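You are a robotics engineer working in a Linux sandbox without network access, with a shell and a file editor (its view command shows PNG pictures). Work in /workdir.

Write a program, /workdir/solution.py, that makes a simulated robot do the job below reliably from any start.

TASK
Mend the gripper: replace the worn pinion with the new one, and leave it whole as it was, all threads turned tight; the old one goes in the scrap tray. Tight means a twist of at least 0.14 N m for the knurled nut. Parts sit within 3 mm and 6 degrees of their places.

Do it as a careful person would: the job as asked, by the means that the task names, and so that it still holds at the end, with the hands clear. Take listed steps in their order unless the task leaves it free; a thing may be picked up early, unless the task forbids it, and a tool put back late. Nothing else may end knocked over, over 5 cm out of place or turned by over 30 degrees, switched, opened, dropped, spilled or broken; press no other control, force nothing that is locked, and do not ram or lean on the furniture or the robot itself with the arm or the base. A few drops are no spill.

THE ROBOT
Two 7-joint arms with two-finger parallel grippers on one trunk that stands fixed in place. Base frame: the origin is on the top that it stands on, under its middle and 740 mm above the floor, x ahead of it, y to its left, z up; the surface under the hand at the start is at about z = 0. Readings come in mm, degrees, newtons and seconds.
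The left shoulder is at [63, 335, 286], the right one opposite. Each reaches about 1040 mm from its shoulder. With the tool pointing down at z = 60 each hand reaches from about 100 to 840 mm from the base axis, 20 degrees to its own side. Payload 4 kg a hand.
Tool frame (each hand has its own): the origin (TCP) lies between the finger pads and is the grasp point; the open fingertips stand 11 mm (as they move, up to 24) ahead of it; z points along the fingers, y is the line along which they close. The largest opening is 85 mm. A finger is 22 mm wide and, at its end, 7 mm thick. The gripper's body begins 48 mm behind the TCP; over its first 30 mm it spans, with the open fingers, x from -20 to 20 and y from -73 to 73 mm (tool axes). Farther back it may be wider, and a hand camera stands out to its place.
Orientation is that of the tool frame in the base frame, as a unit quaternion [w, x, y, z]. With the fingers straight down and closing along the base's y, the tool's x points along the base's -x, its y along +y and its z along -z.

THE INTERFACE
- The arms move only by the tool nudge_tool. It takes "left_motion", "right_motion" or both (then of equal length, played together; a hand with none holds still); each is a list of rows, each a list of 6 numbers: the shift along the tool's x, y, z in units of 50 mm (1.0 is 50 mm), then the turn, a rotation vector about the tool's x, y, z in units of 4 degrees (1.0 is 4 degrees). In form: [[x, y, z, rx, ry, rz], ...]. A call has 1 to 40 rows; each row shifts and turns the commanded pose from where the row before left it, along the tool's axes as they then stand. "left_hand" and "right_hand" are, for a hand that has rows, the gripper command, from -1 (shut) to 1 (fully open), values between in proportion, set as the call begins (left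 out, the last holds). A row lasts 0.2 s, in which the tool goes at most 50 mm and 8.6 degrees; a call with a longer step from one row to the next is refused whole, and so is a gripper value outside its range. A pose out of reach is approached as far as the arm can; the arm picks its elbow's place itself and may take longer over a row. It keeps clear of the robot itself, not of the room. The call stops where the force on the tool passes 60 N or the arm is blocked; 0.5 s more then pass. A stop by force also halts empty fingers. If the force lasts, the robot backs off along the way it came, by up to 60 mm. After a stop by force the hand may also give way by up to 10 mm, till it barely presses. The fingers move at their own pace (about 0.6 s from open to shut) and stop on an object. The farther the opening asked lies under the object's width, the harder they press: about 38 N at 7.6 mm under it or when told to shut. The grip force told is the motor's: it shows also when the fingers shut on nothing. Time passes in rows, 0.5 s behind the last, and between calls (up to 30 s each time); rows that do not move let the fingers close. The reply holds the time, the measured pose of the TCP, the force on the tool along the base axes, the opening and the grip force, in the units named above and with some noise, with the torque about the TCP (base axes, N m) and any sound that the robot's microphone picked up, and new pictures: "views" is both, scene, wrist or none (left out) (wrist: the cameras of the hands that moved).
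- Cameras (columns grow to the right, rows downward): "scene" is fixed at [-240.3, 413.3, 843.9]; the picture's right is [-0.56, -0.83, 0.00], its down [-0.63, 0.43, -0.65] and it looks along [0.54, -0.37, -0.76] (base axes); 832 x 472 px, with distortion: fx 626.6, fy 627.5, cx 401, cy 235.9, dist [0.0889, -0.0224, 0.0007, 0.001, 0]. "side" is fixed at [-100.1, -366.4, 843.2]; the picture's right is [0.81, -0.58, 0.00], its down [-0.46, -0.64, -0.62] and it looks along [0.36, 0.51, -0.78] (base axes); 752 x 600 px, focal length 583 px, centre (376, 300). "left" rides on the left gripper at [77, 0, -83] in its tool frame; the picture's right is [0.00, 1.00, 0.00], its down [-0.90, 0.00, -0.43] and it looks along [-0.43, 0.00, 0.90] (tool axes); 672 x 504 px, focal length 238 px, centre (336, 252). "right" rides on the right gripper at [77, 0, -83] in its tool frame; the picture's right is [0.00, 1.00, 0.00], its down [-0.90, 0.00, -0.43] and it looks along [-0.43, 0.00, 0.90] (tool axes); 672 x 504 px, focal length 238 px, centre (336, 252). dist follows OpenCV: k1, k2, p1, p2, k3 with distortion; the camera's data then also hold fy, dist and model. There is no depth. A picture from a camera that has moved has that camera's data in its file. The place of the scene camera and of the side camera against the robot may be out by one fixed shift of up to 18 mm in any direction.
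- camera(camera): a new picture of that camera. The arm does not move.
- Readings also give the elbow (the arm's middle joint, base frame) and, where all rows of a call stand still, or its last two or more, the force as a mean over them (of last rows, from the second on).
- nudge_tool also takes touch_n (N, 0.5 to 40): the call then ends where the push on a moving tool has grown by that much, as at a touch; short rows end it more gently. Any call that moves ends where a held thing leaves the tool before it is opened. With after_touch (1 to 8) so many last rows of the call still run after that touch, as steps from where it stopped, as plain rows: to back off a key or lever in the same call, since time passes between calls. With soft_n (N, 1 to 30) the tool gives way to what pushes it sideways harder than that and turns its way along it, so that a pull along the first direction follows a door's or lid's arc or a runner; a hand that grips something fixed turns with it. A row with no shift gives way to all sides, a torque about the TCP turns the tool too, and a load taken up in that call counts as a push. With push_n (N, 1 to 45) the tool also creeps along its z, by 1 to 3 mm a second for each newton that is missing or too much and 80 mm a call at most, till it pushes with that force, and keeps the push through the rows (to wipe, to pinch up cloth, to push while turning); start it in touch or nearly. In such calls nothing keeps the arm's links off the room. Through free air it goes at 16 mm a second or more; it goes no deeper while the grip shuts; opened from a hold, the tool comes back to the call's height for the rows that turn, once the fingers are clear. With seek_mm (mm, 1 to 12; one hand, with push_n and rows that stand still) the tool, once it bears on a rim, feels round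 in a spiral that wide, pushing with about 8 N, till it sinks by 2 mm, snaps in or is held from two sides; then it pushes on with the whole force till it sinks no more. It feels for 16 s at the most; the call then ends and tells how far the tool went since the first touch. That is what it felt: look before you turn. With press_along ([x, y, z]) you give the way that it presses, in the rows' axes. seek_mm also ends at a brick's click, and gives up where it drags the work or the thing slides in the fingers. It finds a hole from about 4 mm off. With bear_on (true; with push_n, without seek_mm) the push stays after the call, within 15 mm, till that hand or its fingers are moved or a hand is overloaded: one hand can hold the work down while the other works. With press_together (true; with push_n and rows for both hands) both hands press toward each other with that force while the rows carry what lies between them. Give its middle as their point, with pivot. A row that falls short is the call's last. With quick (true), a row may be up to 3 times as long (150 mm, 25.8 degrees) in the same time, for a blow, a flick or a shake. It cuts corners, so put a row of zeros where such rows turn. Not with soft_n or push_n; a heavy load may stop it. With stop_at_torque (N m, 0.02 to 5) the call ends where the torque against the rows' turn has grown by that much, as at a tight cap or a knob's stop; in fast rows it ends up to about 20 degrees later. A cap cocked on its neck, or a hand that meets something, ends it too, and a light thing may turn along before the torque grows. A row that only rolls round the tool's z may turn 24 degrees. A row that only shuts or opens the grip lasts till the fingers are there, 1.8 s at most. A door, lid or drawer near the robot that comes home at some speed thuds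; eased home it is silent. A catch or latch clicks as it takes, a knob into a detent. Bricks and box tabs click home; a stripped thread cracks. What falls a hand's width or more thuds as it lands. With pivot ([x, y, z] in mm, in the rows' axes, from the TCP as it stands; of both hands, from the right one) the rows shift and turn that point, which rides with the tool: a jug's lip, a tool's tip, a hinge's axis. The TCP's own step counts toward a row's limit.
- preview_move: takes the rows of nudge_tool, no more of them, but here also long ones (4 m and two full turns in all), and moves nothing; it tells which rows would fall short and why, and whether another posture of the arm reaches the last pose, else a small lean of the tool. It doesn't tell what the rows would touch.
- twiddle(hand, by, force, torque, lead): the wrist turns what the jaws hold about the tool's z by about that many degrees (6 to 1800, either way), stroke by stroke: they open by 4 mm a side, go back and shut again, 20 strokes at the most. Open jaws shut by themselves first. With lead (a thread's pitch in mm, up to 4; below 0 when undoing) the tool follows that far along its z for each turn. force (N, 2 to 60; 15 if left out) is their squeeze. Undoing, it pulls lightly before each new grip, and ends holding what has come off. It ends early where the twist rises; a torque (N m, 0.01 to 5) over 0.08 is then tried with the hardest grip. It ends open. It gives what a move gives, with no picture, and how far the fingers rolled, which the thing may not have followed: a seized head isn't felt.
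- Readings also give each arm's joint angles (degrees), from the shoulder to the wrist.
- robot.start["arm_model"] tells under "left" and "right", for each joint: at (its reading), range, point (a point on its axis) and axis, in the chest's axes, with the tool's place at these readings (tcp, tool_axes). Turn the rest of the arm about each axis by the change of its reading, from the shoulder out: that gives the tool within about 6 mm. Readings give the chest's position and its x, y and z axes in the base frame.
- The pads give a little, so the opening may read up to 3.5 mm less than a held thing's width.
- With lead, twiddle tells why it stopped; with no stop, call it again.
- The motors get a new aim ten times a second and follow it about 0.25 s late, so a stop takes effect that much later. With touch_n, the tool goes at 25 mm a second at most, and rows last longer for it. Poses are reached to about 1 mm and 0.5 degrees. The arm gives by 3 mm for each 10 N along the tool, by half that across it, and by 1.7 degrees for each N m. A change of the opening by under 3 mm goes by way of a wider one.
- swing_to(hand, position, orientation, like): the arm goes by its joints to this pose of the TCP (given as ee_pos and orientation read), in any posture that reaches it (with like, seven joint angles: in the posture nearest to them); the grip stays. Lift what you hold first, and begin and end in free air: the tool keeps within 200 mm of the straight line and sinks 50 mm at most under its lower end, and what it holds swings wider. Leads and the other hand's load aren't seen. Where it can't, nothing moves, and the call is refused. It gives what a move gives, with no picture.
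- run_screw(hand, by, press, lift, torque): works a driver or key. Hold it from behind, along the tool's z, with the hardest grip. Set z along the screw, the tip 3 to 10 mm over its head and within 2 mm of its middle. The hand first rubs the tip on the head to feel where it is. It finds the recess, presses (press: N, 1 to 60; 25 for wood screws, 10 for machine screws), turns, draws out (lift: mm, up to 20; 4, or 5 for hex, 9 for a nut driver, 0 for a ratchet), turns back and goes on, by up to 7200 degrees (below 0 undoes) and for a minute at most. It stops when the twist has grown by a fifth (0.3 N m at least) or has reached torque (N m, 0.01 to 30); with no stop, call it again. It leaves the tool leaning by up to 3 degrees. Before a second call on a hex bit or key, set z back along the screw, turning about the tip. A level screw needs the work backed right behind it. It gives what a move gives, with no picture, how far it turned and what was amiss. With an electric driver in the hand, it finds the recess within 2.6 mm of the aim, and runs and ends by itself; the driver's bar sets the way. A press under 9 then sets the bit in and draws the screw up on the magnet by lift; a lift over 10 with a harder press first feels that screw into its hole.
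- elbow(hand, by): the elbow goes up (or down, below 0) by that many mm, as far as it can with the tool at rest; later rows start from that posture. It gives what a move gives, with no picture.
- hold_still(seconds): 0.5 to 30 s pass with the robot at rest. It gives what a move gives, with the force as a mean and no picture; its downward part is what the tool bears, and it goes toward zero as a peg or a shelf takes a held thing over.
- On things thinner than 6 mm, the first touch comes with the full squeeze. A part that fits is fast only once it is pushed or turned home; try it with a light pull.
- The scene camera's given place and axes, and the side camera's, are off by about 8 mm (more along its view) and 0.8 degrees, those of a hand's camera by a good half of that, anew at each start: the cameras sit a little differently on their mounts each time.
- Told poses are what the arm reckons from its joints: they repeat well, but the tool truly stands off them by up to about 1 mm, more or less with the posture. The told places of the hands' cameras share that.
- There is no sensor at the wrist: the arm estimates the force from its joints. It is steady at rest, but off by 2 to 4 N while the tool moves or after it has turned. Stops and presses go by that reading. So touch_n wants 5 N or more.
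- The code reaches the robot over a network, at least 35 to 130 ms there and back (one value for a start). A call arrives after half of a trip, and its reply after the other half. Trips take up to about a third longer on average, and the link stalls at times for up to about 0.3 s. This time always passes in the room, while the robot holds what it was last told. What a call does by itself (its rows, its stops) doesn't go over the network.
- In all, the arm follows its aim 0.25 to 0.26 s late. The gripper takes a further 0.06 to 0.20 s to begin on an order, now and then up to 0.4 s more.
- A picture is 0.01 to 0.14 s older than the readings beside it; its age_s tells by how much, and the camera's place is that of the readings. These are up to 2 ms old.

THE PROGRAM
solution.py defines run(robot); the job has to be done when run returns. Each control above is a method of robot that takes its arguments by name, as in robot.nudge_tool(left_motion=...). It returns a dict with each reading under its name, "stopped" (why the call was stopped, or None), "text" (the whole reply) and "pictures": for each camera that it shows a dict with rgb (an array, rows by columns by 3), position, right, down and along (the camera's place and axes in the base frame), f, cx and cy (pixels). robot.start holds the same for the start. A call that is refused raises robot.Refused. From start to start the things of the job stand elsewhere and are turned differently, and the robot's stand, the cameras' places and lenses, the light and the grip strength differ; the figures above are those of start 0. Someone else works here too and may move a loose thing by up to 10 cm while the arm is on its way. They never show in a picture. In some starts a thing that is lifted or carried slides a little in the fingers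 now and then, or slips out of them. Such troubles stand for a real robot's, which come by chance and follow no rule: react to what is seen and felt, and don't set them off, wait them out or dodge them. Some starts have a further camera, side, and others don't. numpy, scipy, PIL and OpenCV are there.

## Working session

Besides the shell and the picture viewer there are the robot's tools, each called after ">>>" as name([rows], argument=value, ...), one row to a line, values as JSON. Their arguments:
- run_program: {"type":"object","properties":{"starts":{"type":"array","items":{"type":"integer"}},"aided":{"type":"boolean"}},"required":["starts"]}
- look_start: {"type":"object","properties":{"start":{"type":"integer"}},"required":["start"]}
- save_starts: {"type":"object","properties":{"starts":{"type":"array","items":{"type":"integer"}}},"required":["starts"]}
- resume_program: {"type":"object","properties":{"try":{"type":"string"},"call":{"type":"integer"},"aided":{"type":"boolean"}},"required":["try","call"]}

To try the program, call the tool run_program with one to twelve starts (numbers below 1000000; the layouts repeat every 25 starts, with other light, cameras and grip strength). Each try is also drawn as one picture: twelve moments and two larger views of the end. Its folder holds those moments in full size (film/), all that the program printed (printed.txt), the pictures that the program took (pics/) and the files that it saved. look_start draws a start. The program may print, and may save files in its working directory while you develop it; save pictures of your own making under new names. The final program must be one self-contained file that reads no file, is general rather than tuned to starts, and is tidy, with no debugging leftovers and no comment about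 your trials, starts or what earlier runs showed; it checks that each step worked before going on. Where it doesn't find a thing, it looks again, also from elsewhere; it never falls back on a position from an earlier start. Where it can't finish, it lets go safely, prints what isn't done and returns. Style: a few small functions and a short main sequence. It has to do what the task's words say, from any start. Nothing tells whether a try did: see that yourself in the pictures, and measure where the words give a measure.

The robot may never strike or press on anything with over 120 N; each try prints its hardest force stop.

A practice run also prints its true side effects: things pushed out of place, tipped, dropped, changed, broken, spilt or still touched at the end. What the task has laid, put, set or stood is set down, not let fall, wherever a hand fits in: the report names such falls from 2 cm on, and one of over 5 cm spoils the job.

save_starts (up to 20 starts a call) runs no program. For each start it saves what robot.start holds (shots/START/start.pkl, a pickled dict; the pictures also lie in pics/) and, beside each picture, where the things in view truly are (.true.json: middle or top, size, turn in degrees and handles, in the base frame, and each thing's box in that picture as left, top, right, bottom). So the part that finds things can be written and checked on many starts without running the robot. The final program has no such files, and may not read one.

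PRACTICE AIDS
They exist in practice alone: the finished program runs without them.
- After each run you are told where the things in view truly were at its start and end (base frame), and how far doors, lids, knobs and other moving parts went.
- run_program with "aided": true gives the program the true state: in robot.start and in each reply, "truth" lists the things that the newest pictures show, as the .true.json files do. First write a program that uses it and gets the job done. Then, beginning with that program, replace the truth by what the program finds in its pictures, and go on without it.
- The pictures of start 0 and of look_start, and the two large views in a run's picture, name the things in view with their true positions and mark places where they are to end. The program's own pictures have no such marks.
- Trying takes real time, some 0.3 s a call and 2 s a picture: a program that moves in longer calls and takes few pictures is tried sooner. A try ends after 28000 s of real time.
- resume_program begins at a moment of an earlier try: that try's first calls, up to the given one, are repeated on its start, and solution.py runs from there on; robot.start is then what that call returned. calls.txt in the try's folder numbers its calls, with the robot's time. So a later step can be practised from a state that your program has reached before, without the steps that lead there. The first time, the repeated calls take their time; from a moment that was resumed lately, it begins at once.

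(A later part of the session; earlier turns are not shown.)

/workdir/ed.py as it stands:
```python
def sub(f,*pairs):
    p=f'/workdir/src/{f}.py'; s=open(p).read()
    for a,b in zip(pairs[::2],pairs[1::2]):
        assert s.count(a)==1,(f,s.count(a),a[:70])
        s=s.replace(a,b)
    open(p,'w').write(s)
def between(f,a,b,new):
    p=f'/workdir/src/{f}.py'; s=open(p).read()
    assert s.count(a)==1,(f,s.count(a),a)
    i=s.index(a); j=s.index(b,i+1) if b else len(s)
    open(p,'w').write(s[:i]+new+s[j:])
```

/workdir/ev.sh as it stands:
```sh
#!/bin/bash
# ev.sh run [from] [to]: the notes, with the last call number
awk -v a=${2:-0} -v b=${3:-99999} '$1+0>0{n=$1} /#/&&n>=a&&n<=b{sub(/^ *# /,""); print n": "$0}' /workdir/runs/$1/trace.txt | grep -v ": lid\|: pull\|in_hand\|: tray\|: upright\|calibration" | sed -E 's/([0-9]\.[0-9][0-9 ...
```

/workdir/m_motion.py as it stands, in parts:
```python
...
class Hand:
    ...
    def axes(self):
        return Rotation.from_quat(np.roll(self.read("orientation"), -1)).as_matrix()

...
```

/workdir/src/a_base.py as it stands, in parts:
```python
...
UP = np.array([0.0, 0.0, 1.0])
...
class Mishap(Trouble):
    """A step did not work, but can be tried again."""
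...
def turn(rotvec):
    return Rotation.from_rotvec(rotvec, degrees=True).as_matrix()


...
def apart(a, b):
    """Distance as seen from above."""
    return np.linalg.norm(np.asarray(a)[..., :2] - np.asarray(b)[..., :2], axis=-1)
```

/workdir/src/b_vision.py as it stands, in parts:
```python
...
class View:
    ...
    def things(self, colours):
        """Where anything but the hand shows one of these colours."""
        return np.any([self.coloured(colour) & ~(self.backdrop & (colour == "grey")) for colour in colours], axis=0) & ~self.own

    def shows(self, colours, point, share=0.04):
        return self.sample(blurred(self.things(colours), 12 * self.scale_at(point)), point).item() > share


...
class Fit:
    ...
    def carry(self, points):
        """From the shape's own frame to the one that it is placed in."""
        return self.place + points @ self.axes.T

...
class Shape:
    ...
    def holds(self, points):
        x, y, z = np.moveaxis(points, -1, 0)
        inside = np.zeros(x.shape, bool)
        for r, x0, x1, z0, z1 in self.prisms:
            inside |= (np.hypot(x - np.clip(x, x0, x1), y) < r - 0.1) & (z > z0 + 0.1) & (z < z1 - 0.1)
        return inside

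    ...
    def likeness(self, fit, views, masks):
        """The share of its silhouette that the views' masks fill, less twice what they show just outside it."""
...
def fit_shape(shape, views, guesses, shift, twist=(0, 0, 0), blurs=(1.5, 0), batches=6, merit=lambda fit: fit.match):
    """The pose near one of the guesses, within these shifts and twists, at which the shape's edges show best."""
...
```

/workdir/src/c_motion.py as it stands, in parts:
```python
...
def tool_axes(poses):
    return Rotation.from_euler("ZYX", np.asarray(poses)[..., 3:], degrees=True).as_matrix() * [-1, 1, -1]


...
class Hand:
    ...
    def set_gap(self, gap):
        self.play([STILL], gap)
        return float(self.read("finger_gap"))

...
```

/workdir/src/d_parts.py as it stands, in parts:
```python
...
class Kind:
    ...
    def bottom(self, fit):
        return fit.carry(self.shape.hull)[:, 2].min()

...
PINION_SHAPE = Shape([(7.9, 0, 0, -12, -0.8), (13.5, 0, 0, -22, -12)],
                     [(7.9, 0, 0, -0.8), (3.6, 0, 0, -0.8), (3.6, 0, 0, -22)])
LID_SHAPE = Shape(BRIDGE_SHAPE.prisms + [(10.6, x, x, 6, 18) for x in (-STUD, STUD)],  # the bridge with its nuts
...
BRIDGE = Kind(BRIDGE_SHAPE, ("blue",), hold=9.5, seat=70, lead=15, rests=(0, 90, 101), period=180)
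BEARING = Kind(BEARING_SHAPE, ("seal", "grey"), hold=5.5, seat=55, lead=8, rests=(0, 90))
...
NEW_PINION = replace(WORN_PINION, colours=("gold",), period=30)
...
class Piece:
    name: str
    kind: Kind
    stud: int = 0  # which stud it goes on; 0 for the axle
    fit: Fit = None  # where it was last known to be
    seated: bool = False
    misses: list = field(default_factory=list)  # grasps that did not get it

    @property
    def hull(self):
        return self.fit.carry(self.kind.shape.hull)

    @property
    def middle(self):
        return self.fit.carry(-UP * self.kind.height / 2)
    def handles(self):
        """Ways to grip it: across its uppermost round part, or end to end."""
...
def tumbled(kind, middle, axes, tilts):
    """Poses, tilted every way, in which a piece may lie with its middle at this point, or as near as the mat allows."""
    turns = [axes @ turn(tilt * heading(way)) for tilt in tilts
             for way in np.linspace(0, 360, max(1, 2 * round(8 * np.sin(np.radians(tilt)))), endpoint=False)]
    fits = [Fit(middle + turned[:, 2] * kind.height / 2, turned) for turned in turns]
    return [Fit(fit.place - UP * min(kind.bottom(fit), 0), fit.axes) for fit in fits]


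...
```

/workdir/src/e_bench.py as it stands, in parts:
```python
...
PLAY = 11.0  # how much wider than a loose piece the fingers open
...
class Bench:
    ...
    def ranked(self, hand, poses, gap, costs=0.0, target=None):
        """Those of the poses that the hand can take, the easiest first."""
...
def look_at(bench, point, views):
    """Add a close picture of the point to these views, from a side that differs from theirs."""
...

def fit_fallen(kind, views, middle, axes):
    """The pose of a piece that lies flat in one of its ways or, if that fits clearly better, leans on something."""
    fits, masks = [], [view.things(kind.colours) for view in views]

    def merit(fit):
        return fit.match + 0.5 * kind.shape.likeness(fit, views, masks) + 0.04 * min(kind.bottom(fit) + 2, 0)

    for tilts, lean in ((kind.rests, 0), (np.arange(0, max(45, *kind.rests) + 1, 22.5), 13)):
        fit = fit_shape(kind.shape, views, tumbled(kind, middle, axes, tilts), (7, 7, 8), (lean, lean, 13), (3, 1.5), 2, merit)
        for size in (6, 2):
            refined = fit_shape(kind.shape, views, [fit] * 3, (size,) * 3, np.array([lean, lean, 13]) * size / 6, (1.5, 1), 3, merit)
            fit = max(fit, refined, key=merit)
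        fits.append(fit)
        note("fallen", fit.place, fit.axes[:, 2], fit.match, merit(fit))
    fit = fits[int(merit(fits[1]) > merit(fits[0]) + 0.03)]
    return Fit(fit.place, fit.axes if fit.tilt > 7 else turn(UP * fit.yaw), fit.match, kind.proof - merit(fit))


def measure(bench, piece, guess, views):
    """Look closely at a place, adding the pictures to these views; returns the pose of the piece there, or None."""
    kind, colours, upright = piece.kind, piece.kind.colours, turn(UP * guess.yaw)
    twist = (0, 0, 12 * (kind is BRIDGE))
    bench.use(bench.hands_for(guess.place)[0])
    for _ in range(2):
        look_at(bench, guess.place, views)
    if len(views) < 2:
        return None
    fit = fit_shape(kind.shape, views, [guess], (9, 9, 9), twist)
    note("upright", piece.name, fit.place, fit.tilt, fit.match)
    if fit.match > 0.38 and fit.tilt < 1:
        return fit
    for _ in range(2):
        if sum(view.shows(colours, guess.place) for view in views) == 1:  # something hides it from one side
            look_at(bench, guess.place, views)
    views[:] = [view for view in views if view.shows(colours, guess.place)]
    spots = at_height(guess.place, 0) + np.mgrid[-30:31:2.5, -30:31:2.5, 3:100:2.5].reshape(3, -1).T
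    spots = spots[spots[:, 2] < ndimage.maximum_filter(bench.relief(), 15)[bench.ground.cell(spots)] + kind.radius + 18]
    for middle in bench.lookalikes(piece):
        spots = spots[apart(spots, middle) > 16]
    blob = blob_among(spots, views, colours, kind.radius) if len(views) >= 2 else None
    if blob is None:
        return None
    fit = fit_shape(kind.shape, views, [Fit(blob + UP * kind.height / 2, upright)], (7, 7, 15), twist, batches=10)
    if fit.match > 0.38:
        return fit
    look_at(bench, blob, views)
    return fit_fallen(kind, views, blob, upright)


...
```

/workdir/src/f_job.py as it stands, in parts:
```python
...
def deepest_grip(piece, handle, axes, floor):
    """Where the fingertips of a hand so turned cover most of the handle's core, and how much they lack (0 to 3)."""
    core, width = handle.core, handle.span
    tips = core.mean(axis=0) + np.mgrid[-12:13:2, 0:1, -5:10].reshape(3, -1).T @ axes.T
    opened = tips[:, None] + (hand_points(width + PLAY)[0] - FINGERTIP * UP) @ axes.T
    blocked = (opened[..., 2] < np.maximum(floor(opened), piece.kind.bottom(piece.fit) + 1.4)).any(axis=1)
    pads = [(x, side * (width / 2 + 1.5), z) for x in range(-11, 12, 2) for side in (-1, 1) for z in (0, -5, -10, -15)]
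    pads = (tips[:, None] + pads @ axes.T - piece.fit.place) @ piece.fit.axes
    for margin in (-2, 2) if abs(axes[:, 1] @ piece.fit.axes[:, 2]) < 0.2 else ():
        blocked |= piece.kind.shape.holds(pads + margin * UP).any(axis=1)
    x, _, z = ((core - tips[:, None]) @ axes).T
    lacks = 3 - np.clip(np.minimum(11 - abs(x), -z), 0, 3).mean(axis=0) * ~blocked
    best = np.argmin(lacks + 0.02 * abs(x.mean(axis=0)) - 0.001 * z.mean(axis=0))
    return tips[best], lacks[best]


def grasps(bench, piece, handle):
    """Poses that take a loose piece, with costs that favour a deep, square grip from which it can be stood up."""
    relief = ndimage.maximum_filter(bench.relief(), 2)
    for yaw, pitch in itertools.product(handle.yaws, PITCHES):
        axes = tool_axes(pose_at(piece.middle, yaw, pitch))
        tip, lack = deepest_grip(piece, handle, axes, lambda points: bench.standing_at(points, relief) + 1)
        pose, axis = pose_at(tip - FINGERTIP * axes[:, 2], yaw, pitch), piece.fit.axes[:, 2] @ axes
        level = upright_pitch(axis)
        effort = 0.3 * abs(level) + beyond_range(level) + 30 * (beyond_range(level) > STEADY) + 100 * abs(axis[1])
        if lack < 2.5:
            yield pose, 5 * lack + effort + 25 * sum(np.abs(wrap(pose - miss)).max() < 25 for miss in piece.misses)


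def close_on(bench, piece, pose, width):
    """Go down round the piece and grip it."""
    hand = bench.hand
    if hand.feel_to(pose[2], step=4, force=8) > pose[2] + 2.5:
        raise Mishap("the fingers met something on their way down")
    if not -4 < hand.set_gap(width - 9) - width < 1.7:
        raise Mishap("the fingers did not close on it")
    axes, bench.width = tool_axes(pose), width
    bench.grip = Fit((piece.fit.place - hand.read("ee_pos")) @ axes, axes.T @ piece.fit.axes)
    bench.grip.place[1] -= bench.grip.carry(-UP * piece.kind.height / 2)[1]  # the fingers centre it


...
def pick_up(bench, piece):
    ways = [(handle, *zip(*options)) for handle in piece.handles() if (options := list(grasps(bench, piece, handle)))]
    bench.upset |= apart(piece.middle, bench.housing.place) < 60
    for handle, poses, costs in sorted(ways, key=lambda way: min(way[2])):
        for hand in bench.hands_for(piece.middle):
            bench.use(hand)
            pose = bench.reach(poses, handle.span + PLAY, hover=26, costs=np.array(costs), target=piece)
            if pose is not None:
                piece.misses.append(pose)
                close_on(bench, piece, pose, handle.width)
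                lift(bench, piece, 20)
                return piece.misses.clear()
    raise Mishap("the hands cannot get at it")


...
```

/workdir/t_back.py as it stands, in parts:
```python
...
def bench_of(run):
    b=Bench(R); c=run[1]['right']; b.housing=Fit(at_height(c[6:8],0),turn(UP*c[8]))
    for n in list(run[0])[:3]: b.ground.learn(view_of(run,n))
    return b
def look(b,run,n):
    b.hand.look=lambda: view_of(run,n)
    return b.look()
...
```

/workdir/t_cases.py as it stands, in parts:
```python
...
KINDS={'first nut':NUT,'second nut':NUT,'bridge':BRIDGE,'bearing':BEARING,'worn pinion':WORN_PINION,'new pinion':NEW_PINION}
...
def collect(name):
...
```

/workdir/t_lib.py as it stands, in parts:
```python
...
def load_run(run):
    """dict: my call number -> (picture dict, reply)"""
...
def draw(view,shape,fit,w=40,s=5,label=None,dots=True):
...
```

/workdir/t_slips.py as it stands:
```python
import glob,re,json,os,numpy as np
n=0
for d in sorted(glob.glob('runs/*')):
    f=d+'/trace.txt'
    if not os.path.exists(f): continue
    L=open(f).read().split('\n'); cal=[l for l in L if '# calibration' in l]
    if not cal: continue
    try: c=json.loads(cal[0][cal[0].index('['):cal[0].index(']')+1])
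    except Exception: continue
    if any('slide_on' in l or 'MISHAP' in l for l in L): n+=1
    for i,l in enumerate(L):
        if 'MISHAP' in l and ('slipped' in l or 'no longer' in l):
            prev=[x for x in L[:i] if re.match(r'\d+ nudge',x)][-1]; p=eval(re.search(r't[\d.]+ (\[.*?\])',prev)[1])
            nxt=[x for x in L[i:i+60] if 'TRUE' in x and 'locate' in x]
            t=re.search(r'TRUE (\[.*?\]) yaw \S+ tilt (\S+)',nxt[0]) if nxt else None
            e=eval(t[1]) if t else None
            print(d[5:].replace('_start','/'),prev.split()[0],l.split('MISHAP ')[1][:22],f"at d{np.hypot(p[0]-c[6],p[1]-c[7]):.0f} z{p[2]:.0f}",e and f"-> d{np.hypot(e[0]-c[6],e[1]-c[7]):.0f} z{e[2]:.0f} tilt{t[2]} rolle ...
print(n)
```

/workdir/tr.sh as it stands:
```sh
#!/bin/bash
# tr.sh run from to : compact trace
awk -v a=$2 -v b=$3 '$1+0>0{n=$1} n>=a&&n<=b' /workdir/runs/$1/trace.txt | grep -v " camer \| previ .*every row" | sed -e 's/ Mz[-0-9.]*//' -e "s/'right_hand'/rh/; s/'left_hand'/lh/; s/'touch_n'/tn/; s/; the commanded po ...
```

```bash
cd /workdir && for s in 12 15 16; do echo == $s; W=165 ./ev.sh 028_start$s | awk '/INJECT/{c++} c>='$([ $s = 12 ] && echo 1 || echo 2) | grep -v 'fallen\|seen_at' | head -$([ $s = 12 ] && echo 22 || echo 24); done; cat t_show.py
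```

```text
== 12
134: INJECT first nut [185.41,69.16,120.1] [40.4,32.85,120.1]
136: MISHAP first nut dropped on purpose
147: locate first nut [207.97,92.4,30.0] [207.97,92.4,30.0] 165.56 0.0 None TRUE [185.0,69.0,41.0] yaw -73.0 tilt 0
160: guess first nut [387.58,196.05,30.0] 144.54
168: locate first nut [387.58,196.05,30.0] [387.58,196.05,30.0] 11.61 0.0 None TRUE [185.0,69.0,41.0] yaw -73.0 tilt 0
174: guess first nut [323.0,184.86,30.0] 96.53
189: locate first nut [323.0,184.86,30.0] [323.0,184.86,30.0] 35.05 0.0 None TRUE [185.0,69.0,41.0] yaw -73.0 tilt 0
204: guess first nut [226.77,-445.75,30.0] 80.0
213: locate first nut [226.77,-445.75,30.0] [226.77,-445.75,30.0] 0.46 0.0 None TRUE [198.0,39.0,73.0] yaw -60.0 tilt 0
213: guess first nut [387.85,-255.73,30.0] 113.33
222: locate first nut [387.85,-255.73,30.0] [387.85,-255.73,30.0] 46.06 0.0 None TRUE [198.0,39.0,73.0] yaw -60.0 tilt 0
222: guess first nut [226.77,-445.75,30.0] 80.0
230: locate first nut [226.77,-445.75,30.0] [226.77,-445.75,30.0] 0.46 0.0 None TRUE [198.0,39.0,73.0] yaw -60.0 tilt 0
230: guess first nut [323.0,184.86,30.0] 96.53
241: locate first nut [323.0,184.86,30.0] [323.0,184.86,30.0] 35.05 0.0 None TRUE [185.0,69.0,41.0] yaw -73.0 tilt 0
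241: guess first nut [387.85,-255.73,30.0] 113.33
249: locate first nut [387.85,-255.73,30.0] [387.85,-255.73,30.0] 46.06 0.0 None TRUE [198.0,39.0,73.0] yaw -60.0 tilt 0
249: guess first nut [387.58,196.05,30.0] 144.54
257: locate first nut [387.58,196.05,30.0] [387.58,196.05,30.0] 11.61 0.0 None TRUE [185.0,69.0,41.0] yaw -73.0 tilt 0
257: guess first nut [177.41,653.7,30.0] 189.85
257: locate first nut [177.41,653.7,30.0] [177.41,653.7,30.0] -4.99 0.0 None TRUE [185.0,69.0,41.0] yaw -73.0 tilt 0
== 15
272: INJECT new pinion [129.78,44.43,97.4] [-6.81,4.01,97.4]
274: MISHAP new pinion dropped on purpose
284: locate new pinion [135.54,39.03,51.0] [135.54,39.03,51.0] -12.65 0.0 None TRUE [99.0,68.0,37.0] yaw 149.0 tilt 180
284: guess new pinion [95.72,64.63,67.0] 54.36
292: blob [98.22,67.13,43.0] 1.05
296: locate new pinion [95.72,64.63,67.0] [99.12,68.43,48.3] 131.59 9.6 (np.float64(0.24),np.float64(-0.08)) TRUE [99.0,68.0,37.0] yaw 149.0 tilt 180
304: blob [99.12,68.43,45.5] 1.0
308: locate new pinion [99.12,68.43,48.3] [99.24,68.16,48.49] 117.34 0.0 (np.float64(0.26),np.float64(-0.05)) TRUE [99.0,68.0,37.0] yaw 149.0 tilt 180
308: PHASE 0
313: MISHAP new pinion the fingers met something on their way down
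323: blob [99.24,68.16,45.5] 0.99
327: locate new pinion [99.24,68.16,48.49] [99.72,69.06,48.29] 0.88 0.0 (np.float64(0.27),np.float64(-0.05)) TRUE [100.0,69.0,37.0] yaw 147.0 tilt 180
327: PHASE 0
335: blob [99.72,69.06,45.5] 1.00
339: locate new pinion [99.72,69.06,48.29] [99.69,69.01,48.19] -16.58 0.0 (np.float64(0.25),np.float64(-0.05)) TRUE [100.0,69.0,37.0] yaw 147.0 tilt 180
339: PHASE 0
344: MISHAP new pinion the fingers met something on their way down
354: blob [99.69,69.01,45.5] 1.00
358: locate new pinion [99.69,69.01,48.19] [98.8,69.37,48.2] 16.05 9.11 (np.float64(0.24),np.float64(-0.05)) TRUE [99.0,69.0,37.0] yaw 145.0 tilt 180
366: blob [98.8,69.37,45.5] 1.01
370: locate new pinion [98.8,69.37,48.2] [99.01,69.33,48.29] -1.74 0.0 (np.float64(0.25),np.float64(-0.05)) TRUE [99.0,69.0,37.0] yaw 145.0 tilt 180
370: PHASE 0
376: MISHAP new pinion the fingers did not close on it
386: blob [99.01,69.33,45.5] 0.99
== 16
240: INJECT bridge [193.17,56.4,104.5] [3.37,-4.78,104.5]
242: MISHAP bridge dropped on purpose
251: blob [194.16,33.97,38.0] 0.44
255: locate bridge [206.66,33.97,39.6] [188.29,28.32,50.71] -6.07 101.0 (np.float64(0.41),np.float64(-0.23)) TRUE [189.0,37.0,52.0] yaw 84.0 tilt 101
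264: blob [190.79,40.82,55.5] 0.43
268: locate bridge [188.29,28.32,50.71] [188.4,28.12,50.07] -5.97 101.0 (np.float64(0.42),np.float64(-0.26)) TRUE [189.0,37.0,52.0] yaw 84.0 tilt 101
273: MISHAP bridge the fingers met something on their way down
283: blob [190.9,40.62,55.5] 0.43
287: locate bridge [188.4,28.12,50.07] [188.53,28.24,50.0] -6.05 101.0 (np.float64(0.43),np.float64(-0.27)) TRUE [189.0,37.0,52.0] yaw 84.0 tilt 102
295: blob [191.03,40.74,55.5] 0.43
299: locate bridge [188.53,28.24,50.0] [188.44,27.87,49.92] -6.17 101.0 (np.float64(0.43),np.float64(-0.27)) TRUE [189.0,37.0,52.0] yaw 84.0 tilt 102
305: MISHAP bridge the fingers met something on their way down
317: blob [193.44,37.87,48.0] 0.60
321: locate bridge [188.44,27.87,49.92] [192.03,50.87,60.46] -12.84 46.66 (np.float64(0.36),np.float64(-0.2)) TRUE [189.0,36.0,47.0] yaw 78.0 tilt 133
329: blob [194.53,38.37,48.0] 0.58
333: locate bridge [192.03,50.87,60.46] [192.74,50.86,60.25] -12.67 47.35 (np.float64(0.35),np.float64(-0.19)) TRUE [189.0,36.0,47.0] yaw 78.0 tilt 133
339: MISHAP bridge the fingers did not close on it
349: blob [195.24,35.86,48.0] 0.57
353: locate bridge [192.74,50.86,60.25] [192.66,50.76,60.45] -12.43 47.37 (np.float64(0.34),np.float64(-0.18)) TRUE [189.0,36.0,47.0] yaw 78.0 tilt 133
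361: blob [192.66,38.26,45.5] 0.58
365: locate bridge [192.66,50.76,60.45] [192.58,50.96,59.76] -12.43 48.09 (np.float64(0.34),np.float64(-0.18)) TRUE [189.0,36.0,47.0] yaw 78.0 tilt 133
371: MISHAP bridge the fingers did not close on it
381: blob [195.08,35.96,48.0] 0.58
385: locate bridge [192.58,50.96,59.76] [192.48,50.84,60.49] -12.47 47.43 (np.float64(0.34),np.float64(-0.18)) TRUE [189.0,36.0,47.0] yaw 78.0 tilt 133
"""t_show.py run:call:x,y,z ..."""
from t_lib import *
ims=[]
for a in sys.argv[1:]:
    r,n,p=a.split(':'); v=view_of(load_run(r),int(n)); c=v.project(np.array(eval(p),float))
    im=np.clip(v.rgb*1.6,0,255).astype(np.uint8)[:,:,::-1].copy()
    im[v.own & ~ndimage.binary_erosion(v.own)]=(0,255,255)
    cv2.circle(im,(int(c.real),int(c.imag)),35,(255,0,255),1); cv2.putText(im,a,(4,16),0,0.5,(0,255,255),1)
    ims.append(im)
while len(ims)%2: ims.append(ims[0]*0)
cv2.imwrite('v/m.png',np.vstack([np.hstack(ims[i:i+2]) for i in range(0,len(ims),2)]))
```

```bash
cd /workdir && grep ' camer ' runs/028_start12/trace.txt | awk '{printf $1" "}' | cut -c1-200; python t_show.py 028_start12:143:185,69,45 028_start12:147:185,69,45 028_start15:292:99,68,40 028_start16:255:189,37,52 2>&1 | tail -1
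```

```text
7 11 14 17 20 23 27 31 35 38 42 48 51 54 58 63 67 70 74 80 84 143 147 151 154 157 160 163 168 171 174 177 181 185 189 193 198 201 204 209 213 218 222 226 230 236 241 245 249 253 257 
```

View /workdir/v/m.png

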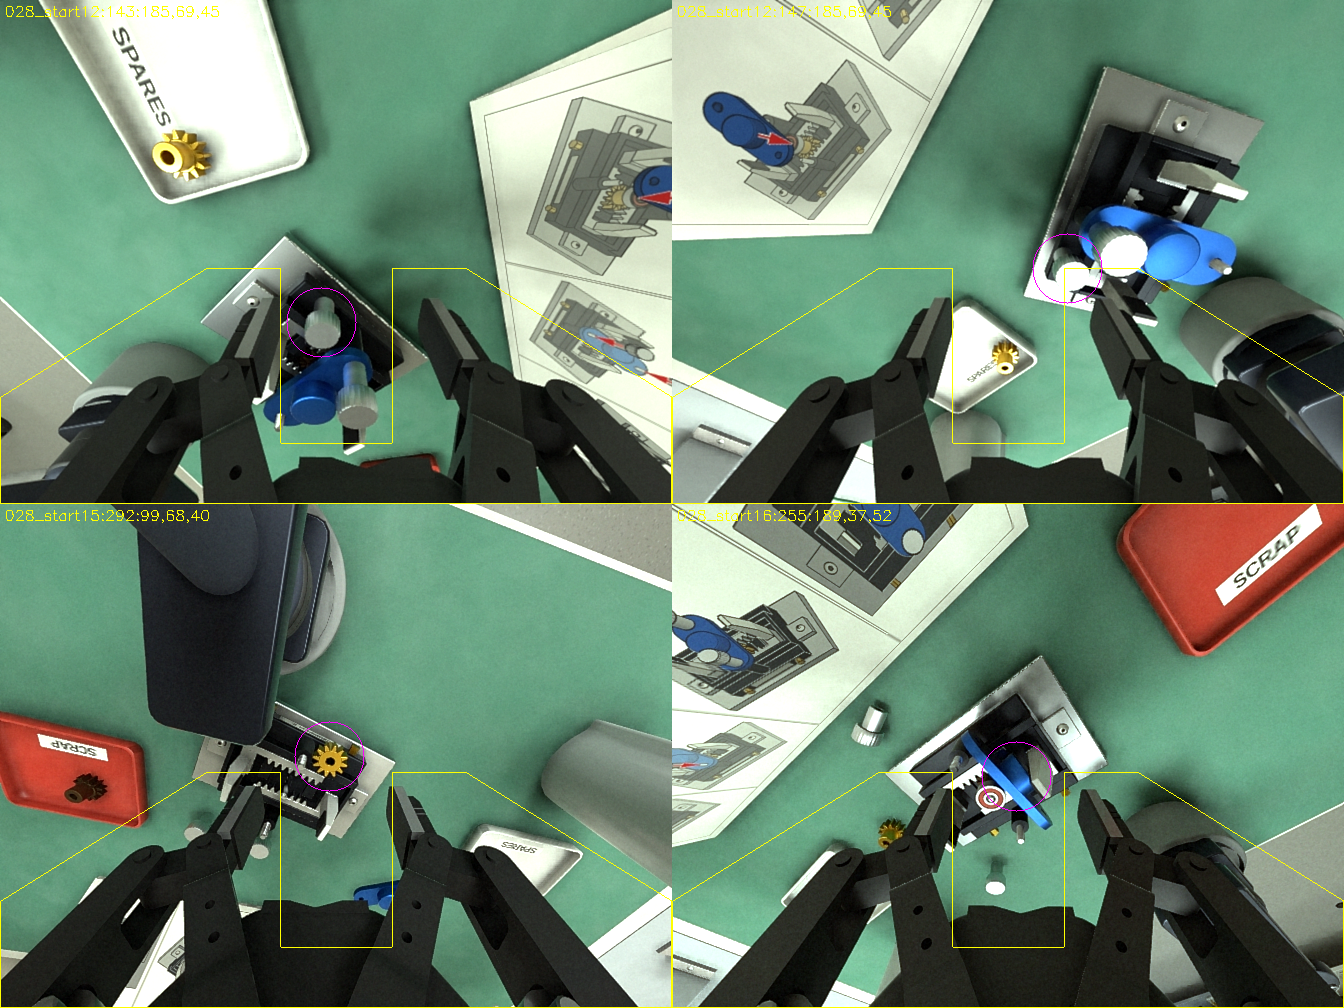

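```bash
cd /workdir && python t_slips.py 2>&1 | cut -c1-170 | tail -36; cat > t_true.py <<'E'
from t_back import *
run=load_run('028_start15'); b=bench_of(run); kind=NEW_PINION
for calls in ((288,292,296),(300,304,308),(319,323,327)):
    calls=[min(run[0],key=lambda k:abs(k-n)) for n in calls]
    views=[look(b,run,n) for n in calls]; masks=[v.things(kind.colours) for v in views]
    for name,fit in (('true',Fit(np.array([99.2,68.3,26.]),turn([180,0,0]))),('wrong',Fit(np.array([99.2,68.2,48.4]),np.eye(3)))):
        f=fit_shape(kind.shape,views,[fit],(1.5,1.5,1.5),blurs=(1.5,1))
        print(calls,name,f.place,round(f.match,2),round(kind.shape.likeness(f,views,masks),2))
a=[draw(v,kind.shape,fit,dots=False,s=4) for v in views]
c=[]
for v in views:
    v.rgb=np.dstack([v.things(['seal'])*180,v.things(kind.colours)*100,v.backdrop*100]).astype(np.float32); c.append(draw(v,kind.shape,fit,s=4))
cv2.imwrite('v/m.png',np.vstack([np.hstack(a),np.hstack(c)]))
E
python t_true.py
```

```text
011/0 238 new pinion it is no lo at d2 z84 -> d1 z47 tilt3 rolled2
017/0 236 new pinion it slipped  at d2 z127 -> d132 z12 tilt116 rolled133
017/6 312 bridge it slipped out  at d45 z121 -> d149 z9 tilt0 rolled104
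017/9 233 bearing it slipped out at d1 z114 -> d116 z4 tilt0 rolled117
018/14 205 new pinion it is no lo at d151 z56 -> d149 z11 tilt0 rolled3
018/16 54 new pinion it slipped  at d133 z74 -> d251 z12 tilt116 rolled137
019/11 345 second nut it slipped  at d104 z96 -> d221 z15 tilt0 rolled119
019/18 205 worn pinion it slipped at d101 z113 -> d25 z44 tilt89 rolled122
020/22 482 worn pinion it slipped at d109 z69 -> d120 z12 tilt116 rolled32
020/24 179 bridge it slipped out  at d168 z75 -> d115 z9 tilt0 rolled53
020/24 253 worn pinion it slipped at d171 z30 -> d249 z16 tilt115 rolled99
021/14 509 bearing it slipped out at d129 z84 -> d100 z4 tilt180 rolled227
021/21 268 new pinion it slipped  at d1 z112 -> d70 z12 tilt115 rolled70
021/22 320 bridge it slipped out  at d30 z81 -> d33 z51 tilt110 rolled12
021/23 239 worn pinion it slipped at d0 z98 -> d0 z37 tilt0 rolled0
021/23 303 new pinion it slipped  at d29 z113 -> d124 z11 tilt0 rolled95
021/23 382 bridge it is no longer at d159 z52 -> d158 z9 tilt0 rolled1
024/119 231 new pinion it slipped  at d1 z110 -> d88 z11 tilt0 rolled89
024/120 174 bridge it slipped out  at d210 z117 -> d101 z19 tilt15 rolled109
024/120 304 bearing it slipped out at d29 z115 -> d202 z10 tilt90 rolled174
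025/129 200 worn pinion it is no l at d1 z98 -> d1 z37 tilt0 rolled1
025/129 276 new pinion it slipped  at d25 z104 -> d95 z11 tilt0 rolled71
027/0 166 second nut it slipped  at d136 z55 -> d134 z15 tilt0 rolled2
027/19 178 bridge it slipped out  at d100 z115 -> d4 z69 tilt15 rolled98
027/9 236 new pinion it slipped  at d84 z119 -> d146 z11 tilt0 rolled62
028/19 328 bearing it slipped out at d40 z114 -> d112 z4 tilt0 rolled72
028/21 374 new pinion it slipped  at d61 z116 -> d138 z11 tilt0 rolled77
95
[288, 292, 296] true [99.57 68.21 25.63] 0.06 0.63
[288, 292, 296] wrong [99.17 68.35 48.1 ] 0.25 0.3
[300, 304, 308] true [99.56 68.03 25.95] 0.09 0.61
[300, 304, 308] wrong [99.25 68.18 48.55] 0.26 0.24
[319, 323, 327] true [99.94 68.88 25.71] 0.09 0.59
[319, 323, 327] wrong [99.71 69.02 48.31] 0.27 0.22
```

View /workdir/v/m.png

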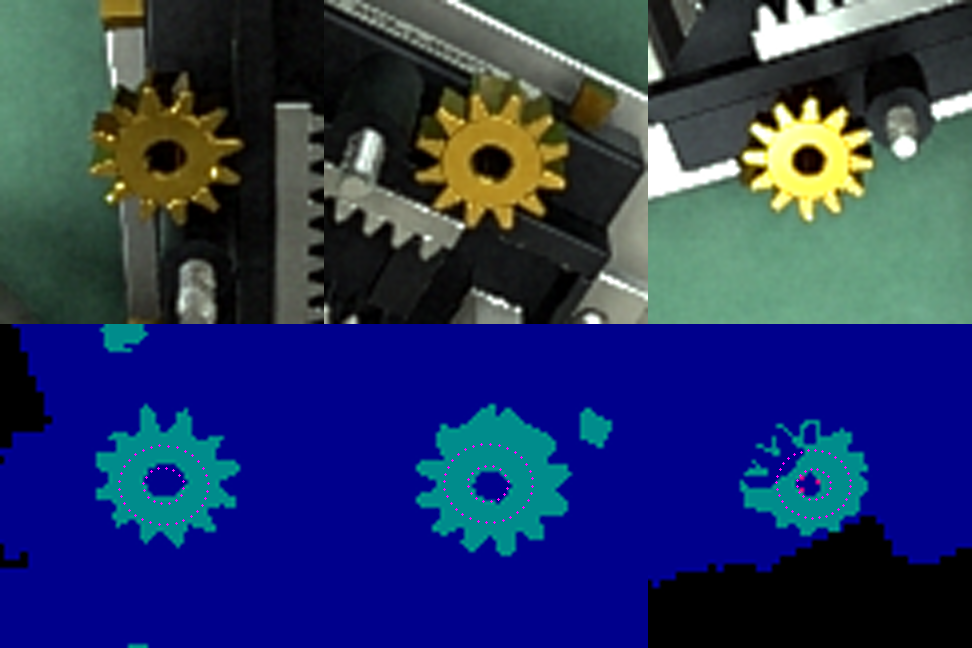

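```bash
cd /workdir && W=190 ./tr.sh 028_start16 268 306 | grep -v 'fallen\|upright\|blob' | cut -c1-175; grep '# calibration' runs/028_start16/trace.txt | cut -c1-120; python t_show.py 028_start16:247:189,37,52 028_start16:251:189,37,52 028_start16:264:189,37,52 028_start16:268:189,37,52
```

```text
   # locate bridge [188.29, 28.32, 50.71] [188.4, 28.12, 50.07] -5.97 101.0 (np.float64(0.42), np.float64(-0.26)) TRUE [189.0, 37.0, 52.0] yaw 84.0 tilt 101
271 r23 {rh: -0.04} t547.4 [186.9,21.0,94.2] [-95.9,19.9,-0.0] F[0.8,0.5,1.2] g40.2/0.2
272 r2  t548.4 [187.8,20.2,93.3] [-95.9,19.9,-0.0] F[0.0,-0.2,1.4] g40.2/0.1
273 r7 {tn: 8} t549.8 [188.3,21.9,87.3] [-95.8,20.3,0.0] F[-0.3,-0.4,0.8] g40.2/0.3 STOP stopped in row 4 (right hand): the force on the tool changed by as much as was asked; 
   # MISHAP bridge the fingers met something on their way down
274 r1 {rh: 0.18} t550.8 [188.1,20.5,87.2] [-96.1,20.2,0.1] F[-1.0,0.0,-0.2] g50.4/0.0
275 r5  t552.3 [188.2,19.7,132.1] [-96.1,20.2,0.1] F[-0.4,1.2,-1.9] g50.4/0.0
278 r5 {rh: 0.65} t554.8 [189.0,28.1,107.5] [-105.0,0.1,0.2] F[-1.7,0.4,-0.1] g70.3/0.1
282 r9 {rh: 0.65} t558.6 [188.8,27.7,107.0] [134.6,-0.1,0.0] F[0.8,0.1,-2.0] g70.3/0.2
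286 r33 {rh: 0.65} t569.0 [191.9,41.4,110.1] [14.8,-0.3,0.2] F[-0.9,1.2,-0.9] g70.3/0.1
   # locate bridge [188.4, 28.12, 50.07] [188.53, 28.24, 50.0] -6.05 101.0 (np.float64(0.43), np.float64(-0.27)) TRUE [189.0, 37.0, 52.0] yaw 84.0 tilt 102
290 r17 {rh: 0.65} t603.2 [189.0,29.4,107.0] [-105.3,0.3,0.0] F[-0.2,1.7,-1.1] g70.3/0.0
294 r9 {rh: 0.65} t606.5 [189.3,29.3,106.5] [135.0,0.1,-0.1] F[-0.3,-0.8,-0.6] g70.3/0.1
298 r33 {rh: 0.65} t616.3 [192.5,42.5,109.9] [14.9,-0.1,0.2] F[-0.5,3.2,0.8] g70.3/0.1
   # locate bridge [188.53, 28.24, 50.0] [188.44, 27.87, 49.92] -6.17 101.0 (np.float64(0.43), np.float64(-0.27)) TRUE [189.0, 37.0, 52.0] yaw 84.0 tilt 102
302 r23 {rh: -0.04} t651.7 [196.2,24.6,88.0] [-66.2,50.2,0.2] F[-1.1,2.0,0.2] g40.2/0.1
303 elbow r0 {'by': 146.18} t656.7 [195.7,24.5,88.0] [-66.2,50.3,0.2] F[-0.8,2.0,-1.8] g40.2/0.0
304 r2  t657.7 [194.9,22.1,88.1] [-65.9,49.8,0.5] F[-0.1,1.5,-0.8] g40.2/0.6
305 r7 {tn: 8} t659.5 [193.7,22.8,73.0] [-66.3,50.0,-0.1] F[-1.1,0.6,2.7] g41.3/2.9 STOP stopped in row 6 (right hand): the force on the tool changed by as much as was asked; 
   # MISHAP bridge the fingers met something on their way down
306 r1 {rh: 0.21} t660.5 [194.4,22.1,73.0] [-66.3,50.0,-0.1] F[-0.8,0.6,-0.3] g51.1/0.2
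   # calibration [-2.89, 1.42, -11.13, -0.03, -0.62, -0.43, 190.57, 61.64, -8.88] 0.23 1.37
   # calibration [-1.4, 1.84, -2.08, -0.69, -0.32, -0.24, 190.67, 61.3, -8.9] 0.18 1.42
```

View /workdir/v/m.png

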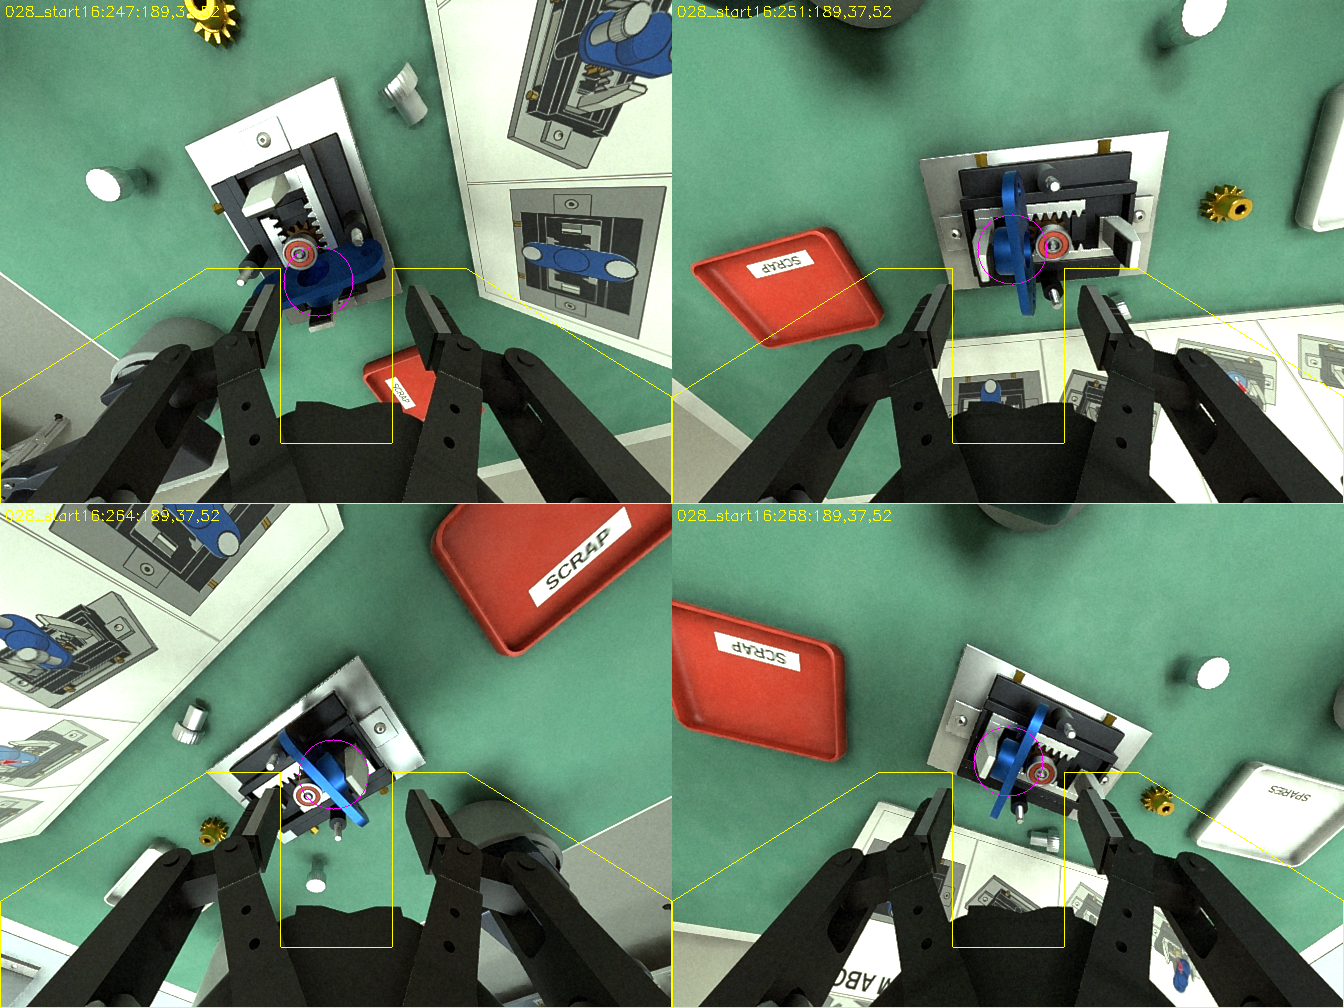

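```bash
cd /workdir && cp -r src src_v3 && cat > e24.py <<'E'
from ed import *
# (a) an upright fit must not sink into the mat
sub('e_bench','''    if fit.match > 0.38 and fit.tilt < 1:
        return fit
''','''    if stands_upright(kind, fit):
        return fit
''','''    if fit.match > 0.38:
        return fit
    look_at(bench, blob, views)
    return fit_fallen(kind, views, blob, upright)
''','''    if stands_upright(kind, fit):
        return fit
    look_at(bench, blob, views)
    return fit_fallen(piece, views, blob, upright)
''','''def measure(bench, piece, guess, views):''','''def stands_upright(kind, fit):
    return fit.match > 0.38 and fit.tilt < 1 and kind.bottom(fit) > -5


def measure(bench, piece, guess, views):''',
'''def fit_fallen(kind, views, middle, axes):''','''def fit_fallen(piece, views, middle, axes):''',
'''    fits, masks = [], [view.things(kind.colours) for view in views]

    def merit(fit):
        return fit.match + 0.5 * kind.shape.likeness(fit, views, masks) + 0.04 * min(kind.bottom(fit) + 2, 0)
''','''    kind, fits, masks = piece.kind, [], [view.things(piece.kind.colours) for view in views]

    def merit(fit):
        sunk = max(-2 - kind.bottom(fit), 0)
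        missed = sum(apart(fit.place, old.place) < 6 and fit.axes[:, 2] @ old.axes[:, 2] > 0.9 for old, _ in piece.misses)
        return fit.match + 0.5 * kind.shape.likeness(fit, views, masks) - 0.04 * sunk - 0.03 * missed
''')
sub('d_parts','''  # grasps that did not get it''','''  # its supposed pose and the hand's, for grasps that failed''',
'''[(7.9, 0, 0, -0.8), (3.6, 0, 0, -0.8), (3.6, 0, 0, -22)])''','''[(7.9, 0, 0, -0.8), (3.6, 0, 0, -0.8), (3.6, 0, 0, -22), (9.2, 0, 0, -22)])''')
sub('f_job','for miss in piece.misses)','for _, miss in piece.misses)','piece.misses.append(pose)','piece.misses.append((piece.fit, pose))',
'''    pads = [(x, side * (width / 2 + 1.5), z) for x in range(-11, 12, 2) for side in (-1, 1) for z in (0, -5, -10, -15)]
    pads = (tips[:, None] + pads @ axes.T - piece.fit.place) @ piece.fit.axes
    for margin in (-2, 2) if abs(axes[:, 1] @ piece.fit.axes[:, 2]) < 0.2 else ():
        blocked |= piece.kind.shape.holds(pads + margin * UP).any(axis=1)
''','''    gap = width + (3 if abs(axes[:, 1] @ piece.fit.axes[:, 2]) < 0.2 else PLAY)
    pads = [(x, side * gap / 2, z) for x in range(-11, 12, 2) for side in (-1, 1) for z in (0, -5, -10, -15)]
    for rise, margin in itertools.product((0, 7, 14), (-1.5, 1.5)):  # on their way down they must pass its wider parts
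        passing = (tips[:, None] + pads @ axes.T + rise * UP - piece.fit.place) @ piece.fit.axes
        blocked |= piece.kind.shape.holds(passing + margin * UP).any(axis=1)
''',
'''    if not -4 < hand.set_gap(width - 9) - width < 1.7:
        raise Mishap("the fingers did not close on it")
    axes, bench.width = tool_axes(pose), width
''','''    axes, gap = tool_axes(pose), hand.set_gap(width - 9)
    askew = 0.2 < abs(axes[:, 1] @ piece.fit.axes[:, 2]) < 0.8
    if not -4 < gap - width < (5 if askew else 1.7):
        raise Mishap("the fingers did not close on it")
    bench.width = max(width, gap)
''')
E
python e24.py; cat > t_true.py <<'E'
from t_back import *
run=load_run('028_start15'); b=bench_of(run); kind=NEW_PINION; pc=Piece('p',kind)
for calls in ((288,292,296),(300,304,308),(319,323,327)):
    calls=[min(run[0],key=lambda k:abs(k-n)) for n in calls]
    views=[look(b,run,n) for n in calls]; masks=[v.things(kind.colours) for v in views]
    pc.misses=[]
    for i in range(2):
        f=fit_fallen(pc,views,np.array([98.2,67.1,43.]),np.eye(3)); print(calls,i,f.place,round(f.tilt),round(f.match,2),round(f.doubt,2)); pc.misses.append((f,None))
run=load_run('028_start16'); b=bench_of(run); pc=Piece('b',BRIDGE); b.pieces=[pc]
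for place,tilt in (((188.4,28.1,50.1),101),((280,-120,15.2),101),((280,-120,17),90)):
    pc.fit=Fit(np.array(place),turn(UP*-6)@turn([tilt,0,0])); print('bottom',BRIDGE.bottom(pc.fit))
    for h in pc.handles():
        t0=time.time(); g=list(grasps(b,pc,h)); print('handle',h.width,len(g),round(time.time()-t0,1))
        if not g: continue
        for p,c in sorted(g,key=lambda x:x[1])[:5]: print('  ',p,round(c))
        poses,costs=zip(*g); r=b.ranked(b.hand,poses,h.span+PLAY,costs=np.array(costs),target=pc); print('  right',[(round(p[3]),round(p[4])) for p in r[:6]])
E
python t_true.py
```

```text
[288, 292, 296] 0 [99.23 68.43 48.17] 8 0.24 -0.07
[288, 292, 296] 1 [99.23 68.43 48.17] 8 0.24 -0.04
[300, 304, 308] 0 [99.23 68.21 48.52] 0 0.26 -0.07
[300, 304, 308] 1 [99.23 68.21 48.52] 0 0.26 -0.04
[319, 323, 327] 0 [99.67 69.09 48.29] 0 0.27 -0.06
[319, 323, 327] 1 [99.67 69.09 48.29] 0 0.27 -0.03
bottom 35.70204582590825
handle 29.6 14 0.8
   [186.61  11.04  58.97 -96.    58.     0.  ] 35
   [187.01  14.89  65.39  84.   -30.     0.  ] 72
   [187.33  17.96  67.65  84.   -20.     0.  ] 84
   [186.72  12.12  62.53 -96.    40.     0.  ] 88
   [187.69  21.37  68.32  84.   -10.     0.  ] 96
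  right [(-96, 20), (-96, 10), (-96, 0), (-96, -10), (-96, -20)]
handle 18.0 0 0.2
bottom 0.8020458259082499
handle 29.6 14 0.7
   [ 278.21 -137.06   24.07  -96.     58.      0.  ] 35
   [ 278.61 -133.21   30.49   84.    -30.      0.  ] 72
   [ 278.93 -130.14   32.75   84.    -20.      0.  ] 84
   [ 278.32 -135.98   27.63  -96.     40.      0.  ] 88
   [ 279.29 -126.73   33.42   84.    -10.      0.  ] 96
  right [(-96, 10), (-96, 0), (-96, -10)]
handle 18.0 20 0.3
   [ 274.19 -109.8    35.71   -6.    -20.      0.  ] 98
   [ 287.8  -111.23   35.71   -6.     20.      0.  ] 98
   [ 287.8  -111.23   35.71  174.    -20.      0.  ] 98
   [ 274.19 -109.8    35.71  174.     20.      0.  ] 98
   [ 281.   -110.52   36.92   -6.      0.      0.  ] 98
  right [(174, 0), (174, 10), (174, -10), (174, 20)]
bottom 0.0
handle 29.6 19 0.7
   [ 278.4  -135.25   23.57  -96.     58.      0.  ] 18
   [ 278.91 -130.37   30.32   84.    -30.      0.  ] 23
   [ 278.51 -134.13   26.55  -96.     50.      0.  ] 28
   [ 279.18 -127.81   33.06   84.    -20.      0.  ] 37
   [ 278.63 -133.05   27.94  -96.     40.      0.  ] 70
  right [(-96, 10), (-96, 0)]
handle 18.0 20 0.3
   [ 287.8  -111.27   35.79  174.    -20.      0.  ] 100
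   [ 274.19 -109.84   35.79  174.     20.      0.  ] 100
   [ 274.19 -109.84   35.79   -6.    -20.      0.  ] 100
   [ 287.8  -111.27   35.79   -6.     20.      0.  ] 100
   [ 280.99 -110.55   37.     -6.      0.      0.  ] 100
  right [(174, 0), (174, 10), (174, -10), (174, 20), (174, 50)]
```

```bash
cd /workdir && cat > e25.py <<'E'
from ed import *
sub('e_bench','''            refined = fit_shape(kind.shape, views, [fit] * 3, (size,) * 3, np.array([lean, lean, 13]) * size / 6, (1.5, 1), 3, merit)
            fit = max(fit, refined, key=merit)
''','''            guesses = [fit, fit, fit, Fit(fit.carry(-UP * kind.height), fit.axes * [1, -1, -1])]  # the last one end for end
            refined = fit_shape(kind.shape, views, guesses, (size,) * 3, twist * size / 6, (1.5, 1), 3, merit)
            fit = max(fit, refined, key=merit)
''','''        fit = fit_shape(kind.shape, views, tumbled(kind, middle, axes, tilts), (7, 7, 8), (lean, lean, 13), (3, 1.5), 2, merit)
''','''        twist = np.array([lean, lean, 13])
        fit = fit_shape(kind.shape, views, tumbled(kind, middle, axes, tilts), (7, 7, 8), twist, (3, 1.5), 2, merit)
''')
E
python e25.py; python t_true.py | head -6; head -30 t_cases.py; ls -la cases.pkl iou.pkl
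```

```text
[288, 292, 296] 0 [99.23 68.43 48.17] 8 0.24 -0.07
[288, 292, 296] 1 [99.23 68.43 48.17] 8 0.24 -0.04
[300, 304, 308] 0 [99.23 68.21 48.52] 0 0.26 -0.07
[300, 304, 308] 1 [102.07  66.18  25.79] 171 0.07 -0.04
[319, 323, 327] 0 [99.67 69.09 48.29] 0 0.27 -0.06
[319, 323, 327] 1 [102.17  67.62  25.24] 173 0.07 -0.03
"""collect the measure() calls that went on to fit_fallen"""
from t_lib import *
KINDS={'first nut':NUT,'second nut':NUT,'bridge':BRIDGE,'bearing':BEARING,'worn pinion':WORN_PINION,'new pinion':NEW_PINION}
NAMES={'first nut':'knurled nut','second nut':'knurled nut','bridge':'bearing bridge','bearing':'ball bearing','worn pinion':'worn pinion','new pinion':'pinion'}
def collect(name):
    run=load_run(name); cams=[]; out=[]; blob=None; fallen=[]
    for l in open(f'runs/{name}/trace.txt'):
        m=re.match(r'(\d+) camer',l)
        if m: cams.append(int(m[1]))
        if '# upright' in l: k=len(cams)-2; blob=None; fallen=[]
        if '# blob' in l: m=re.search(r'(\[.*\]) (\S+)',l); blob=(eval(m[1]),float(m[2]))
        if '# fallen' in l: fallen.append(float(l.split()[-1]))
        m=re.search(r'# locate (.*?) (\[.*?\]) (\[.*?\]) (\S+)',l)
        if m and blob and fallen:
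            ns=cams[k:]; ts=[t for n in ns for t in run[0][n][1].get('truth',[]) if t['name']==NAMES[m[1]] and 'centre' in t and np.linalg.norm(np.array(t['centre'])-blob[0])<32]
            out.append(dict(run=name,piece=m[1],ns=ns,guess=eval(m[2]),yaw=float(m[4]),blob=blob[0],strength=blob[1],old=fallen,true=ts[-1] if ts else None)); blob=None
    return out
if __name__=='__main__':
    cs=[c for r in sorted(os.listdir('runs')) if r[:3] in('019','020') for c in collect(r)]
    seen=[];keep=[]
    for c in cs:
        key=str((c['run'],c['piece'],c['true'] and (tuple(np.round(np.array(c['true']['centre'])/8)),round(c['true']['tilt']/10)) or tuple(np.round(np.array(c['blob'])/30))))
        if seen.count(key)<(2 if c['true'] else 1): keep.append(c)
        seen.append(key)
    pickle.dump(keep,open('cases.pkl','wb')); print(len(cs),len(keep),sum(bool(c['true']) for c in keep))
-rw-r--r-- 1 agent agent  16193 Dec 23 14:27 cases.pkl
-rw-r--r-- 1 agent agent 483427 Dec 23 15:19 iou.pkl
```

```bash
cd /workdir && cat > t_reg.py <<'E'
"""fallen fits on recorded cases against the truth"""
from t_back import *
from t_cases import collect, KINDS
from multiprocessing import Pool
def one(c):
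    run=load_run(c['run']); b=bench_of(run); pc=Piece('p',KINDS[c['piece']])
    views=[look(b,run,n) for n in c['ns']]; views=[v for v in views if v.shows(pc.kind.colours,np.array(c['blob']))] or views
    f=fit_fallen(pc,views,np.array(c['blob']),turn(UP*c['yaw'])); pc.fit=f; t=c['true']
    tilt=f.tilt; dt=abs(tilt-t['tilt']) if pc.kind is not BEARING else abs(min(tilt,180-tilt)-min(t['tilt'],180-t['tilt']))
    return c['run'],c['piece'],c['ns'][-1],round(float(np.linalg.norm(pc.middle-t['centre'])),1),t['tilt'],round(dt),round(float(f.doubt),2)
if __name__=='__main__':
    cs=[c for r in sorted(os.listdir('runs')) if r[:3] in('021','024','025','027','028') for c in collect(r) if c['true']]
    seen=set(); keep=[]
    for c in cs:
        key=(c['run'],c['piece'],tuple(np.round(np.array(c['true']['centre'])/12)),round(c['true']['tilt']/15))
        if key not in seen: keep.append(c); seen.add(key)
    print(len(keep))
    with Pool(int(os.cpu_count())) as p: rs=p.map(one,keep)
    bad=[r for r in rs if r[3]>3.5 or r[5]>14 or r[6]>0]
    print(len(bad),'bad'); [print(r) for r in bad]
E
nproc; time OMP_NUM_THREADS=1 python t_reg.py 2>&1 | tail -30
```

```text
2
Still running in the background as job /tmp/bash_jobs.1000/7c0f8e8fc9ed (pid 6626).
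```

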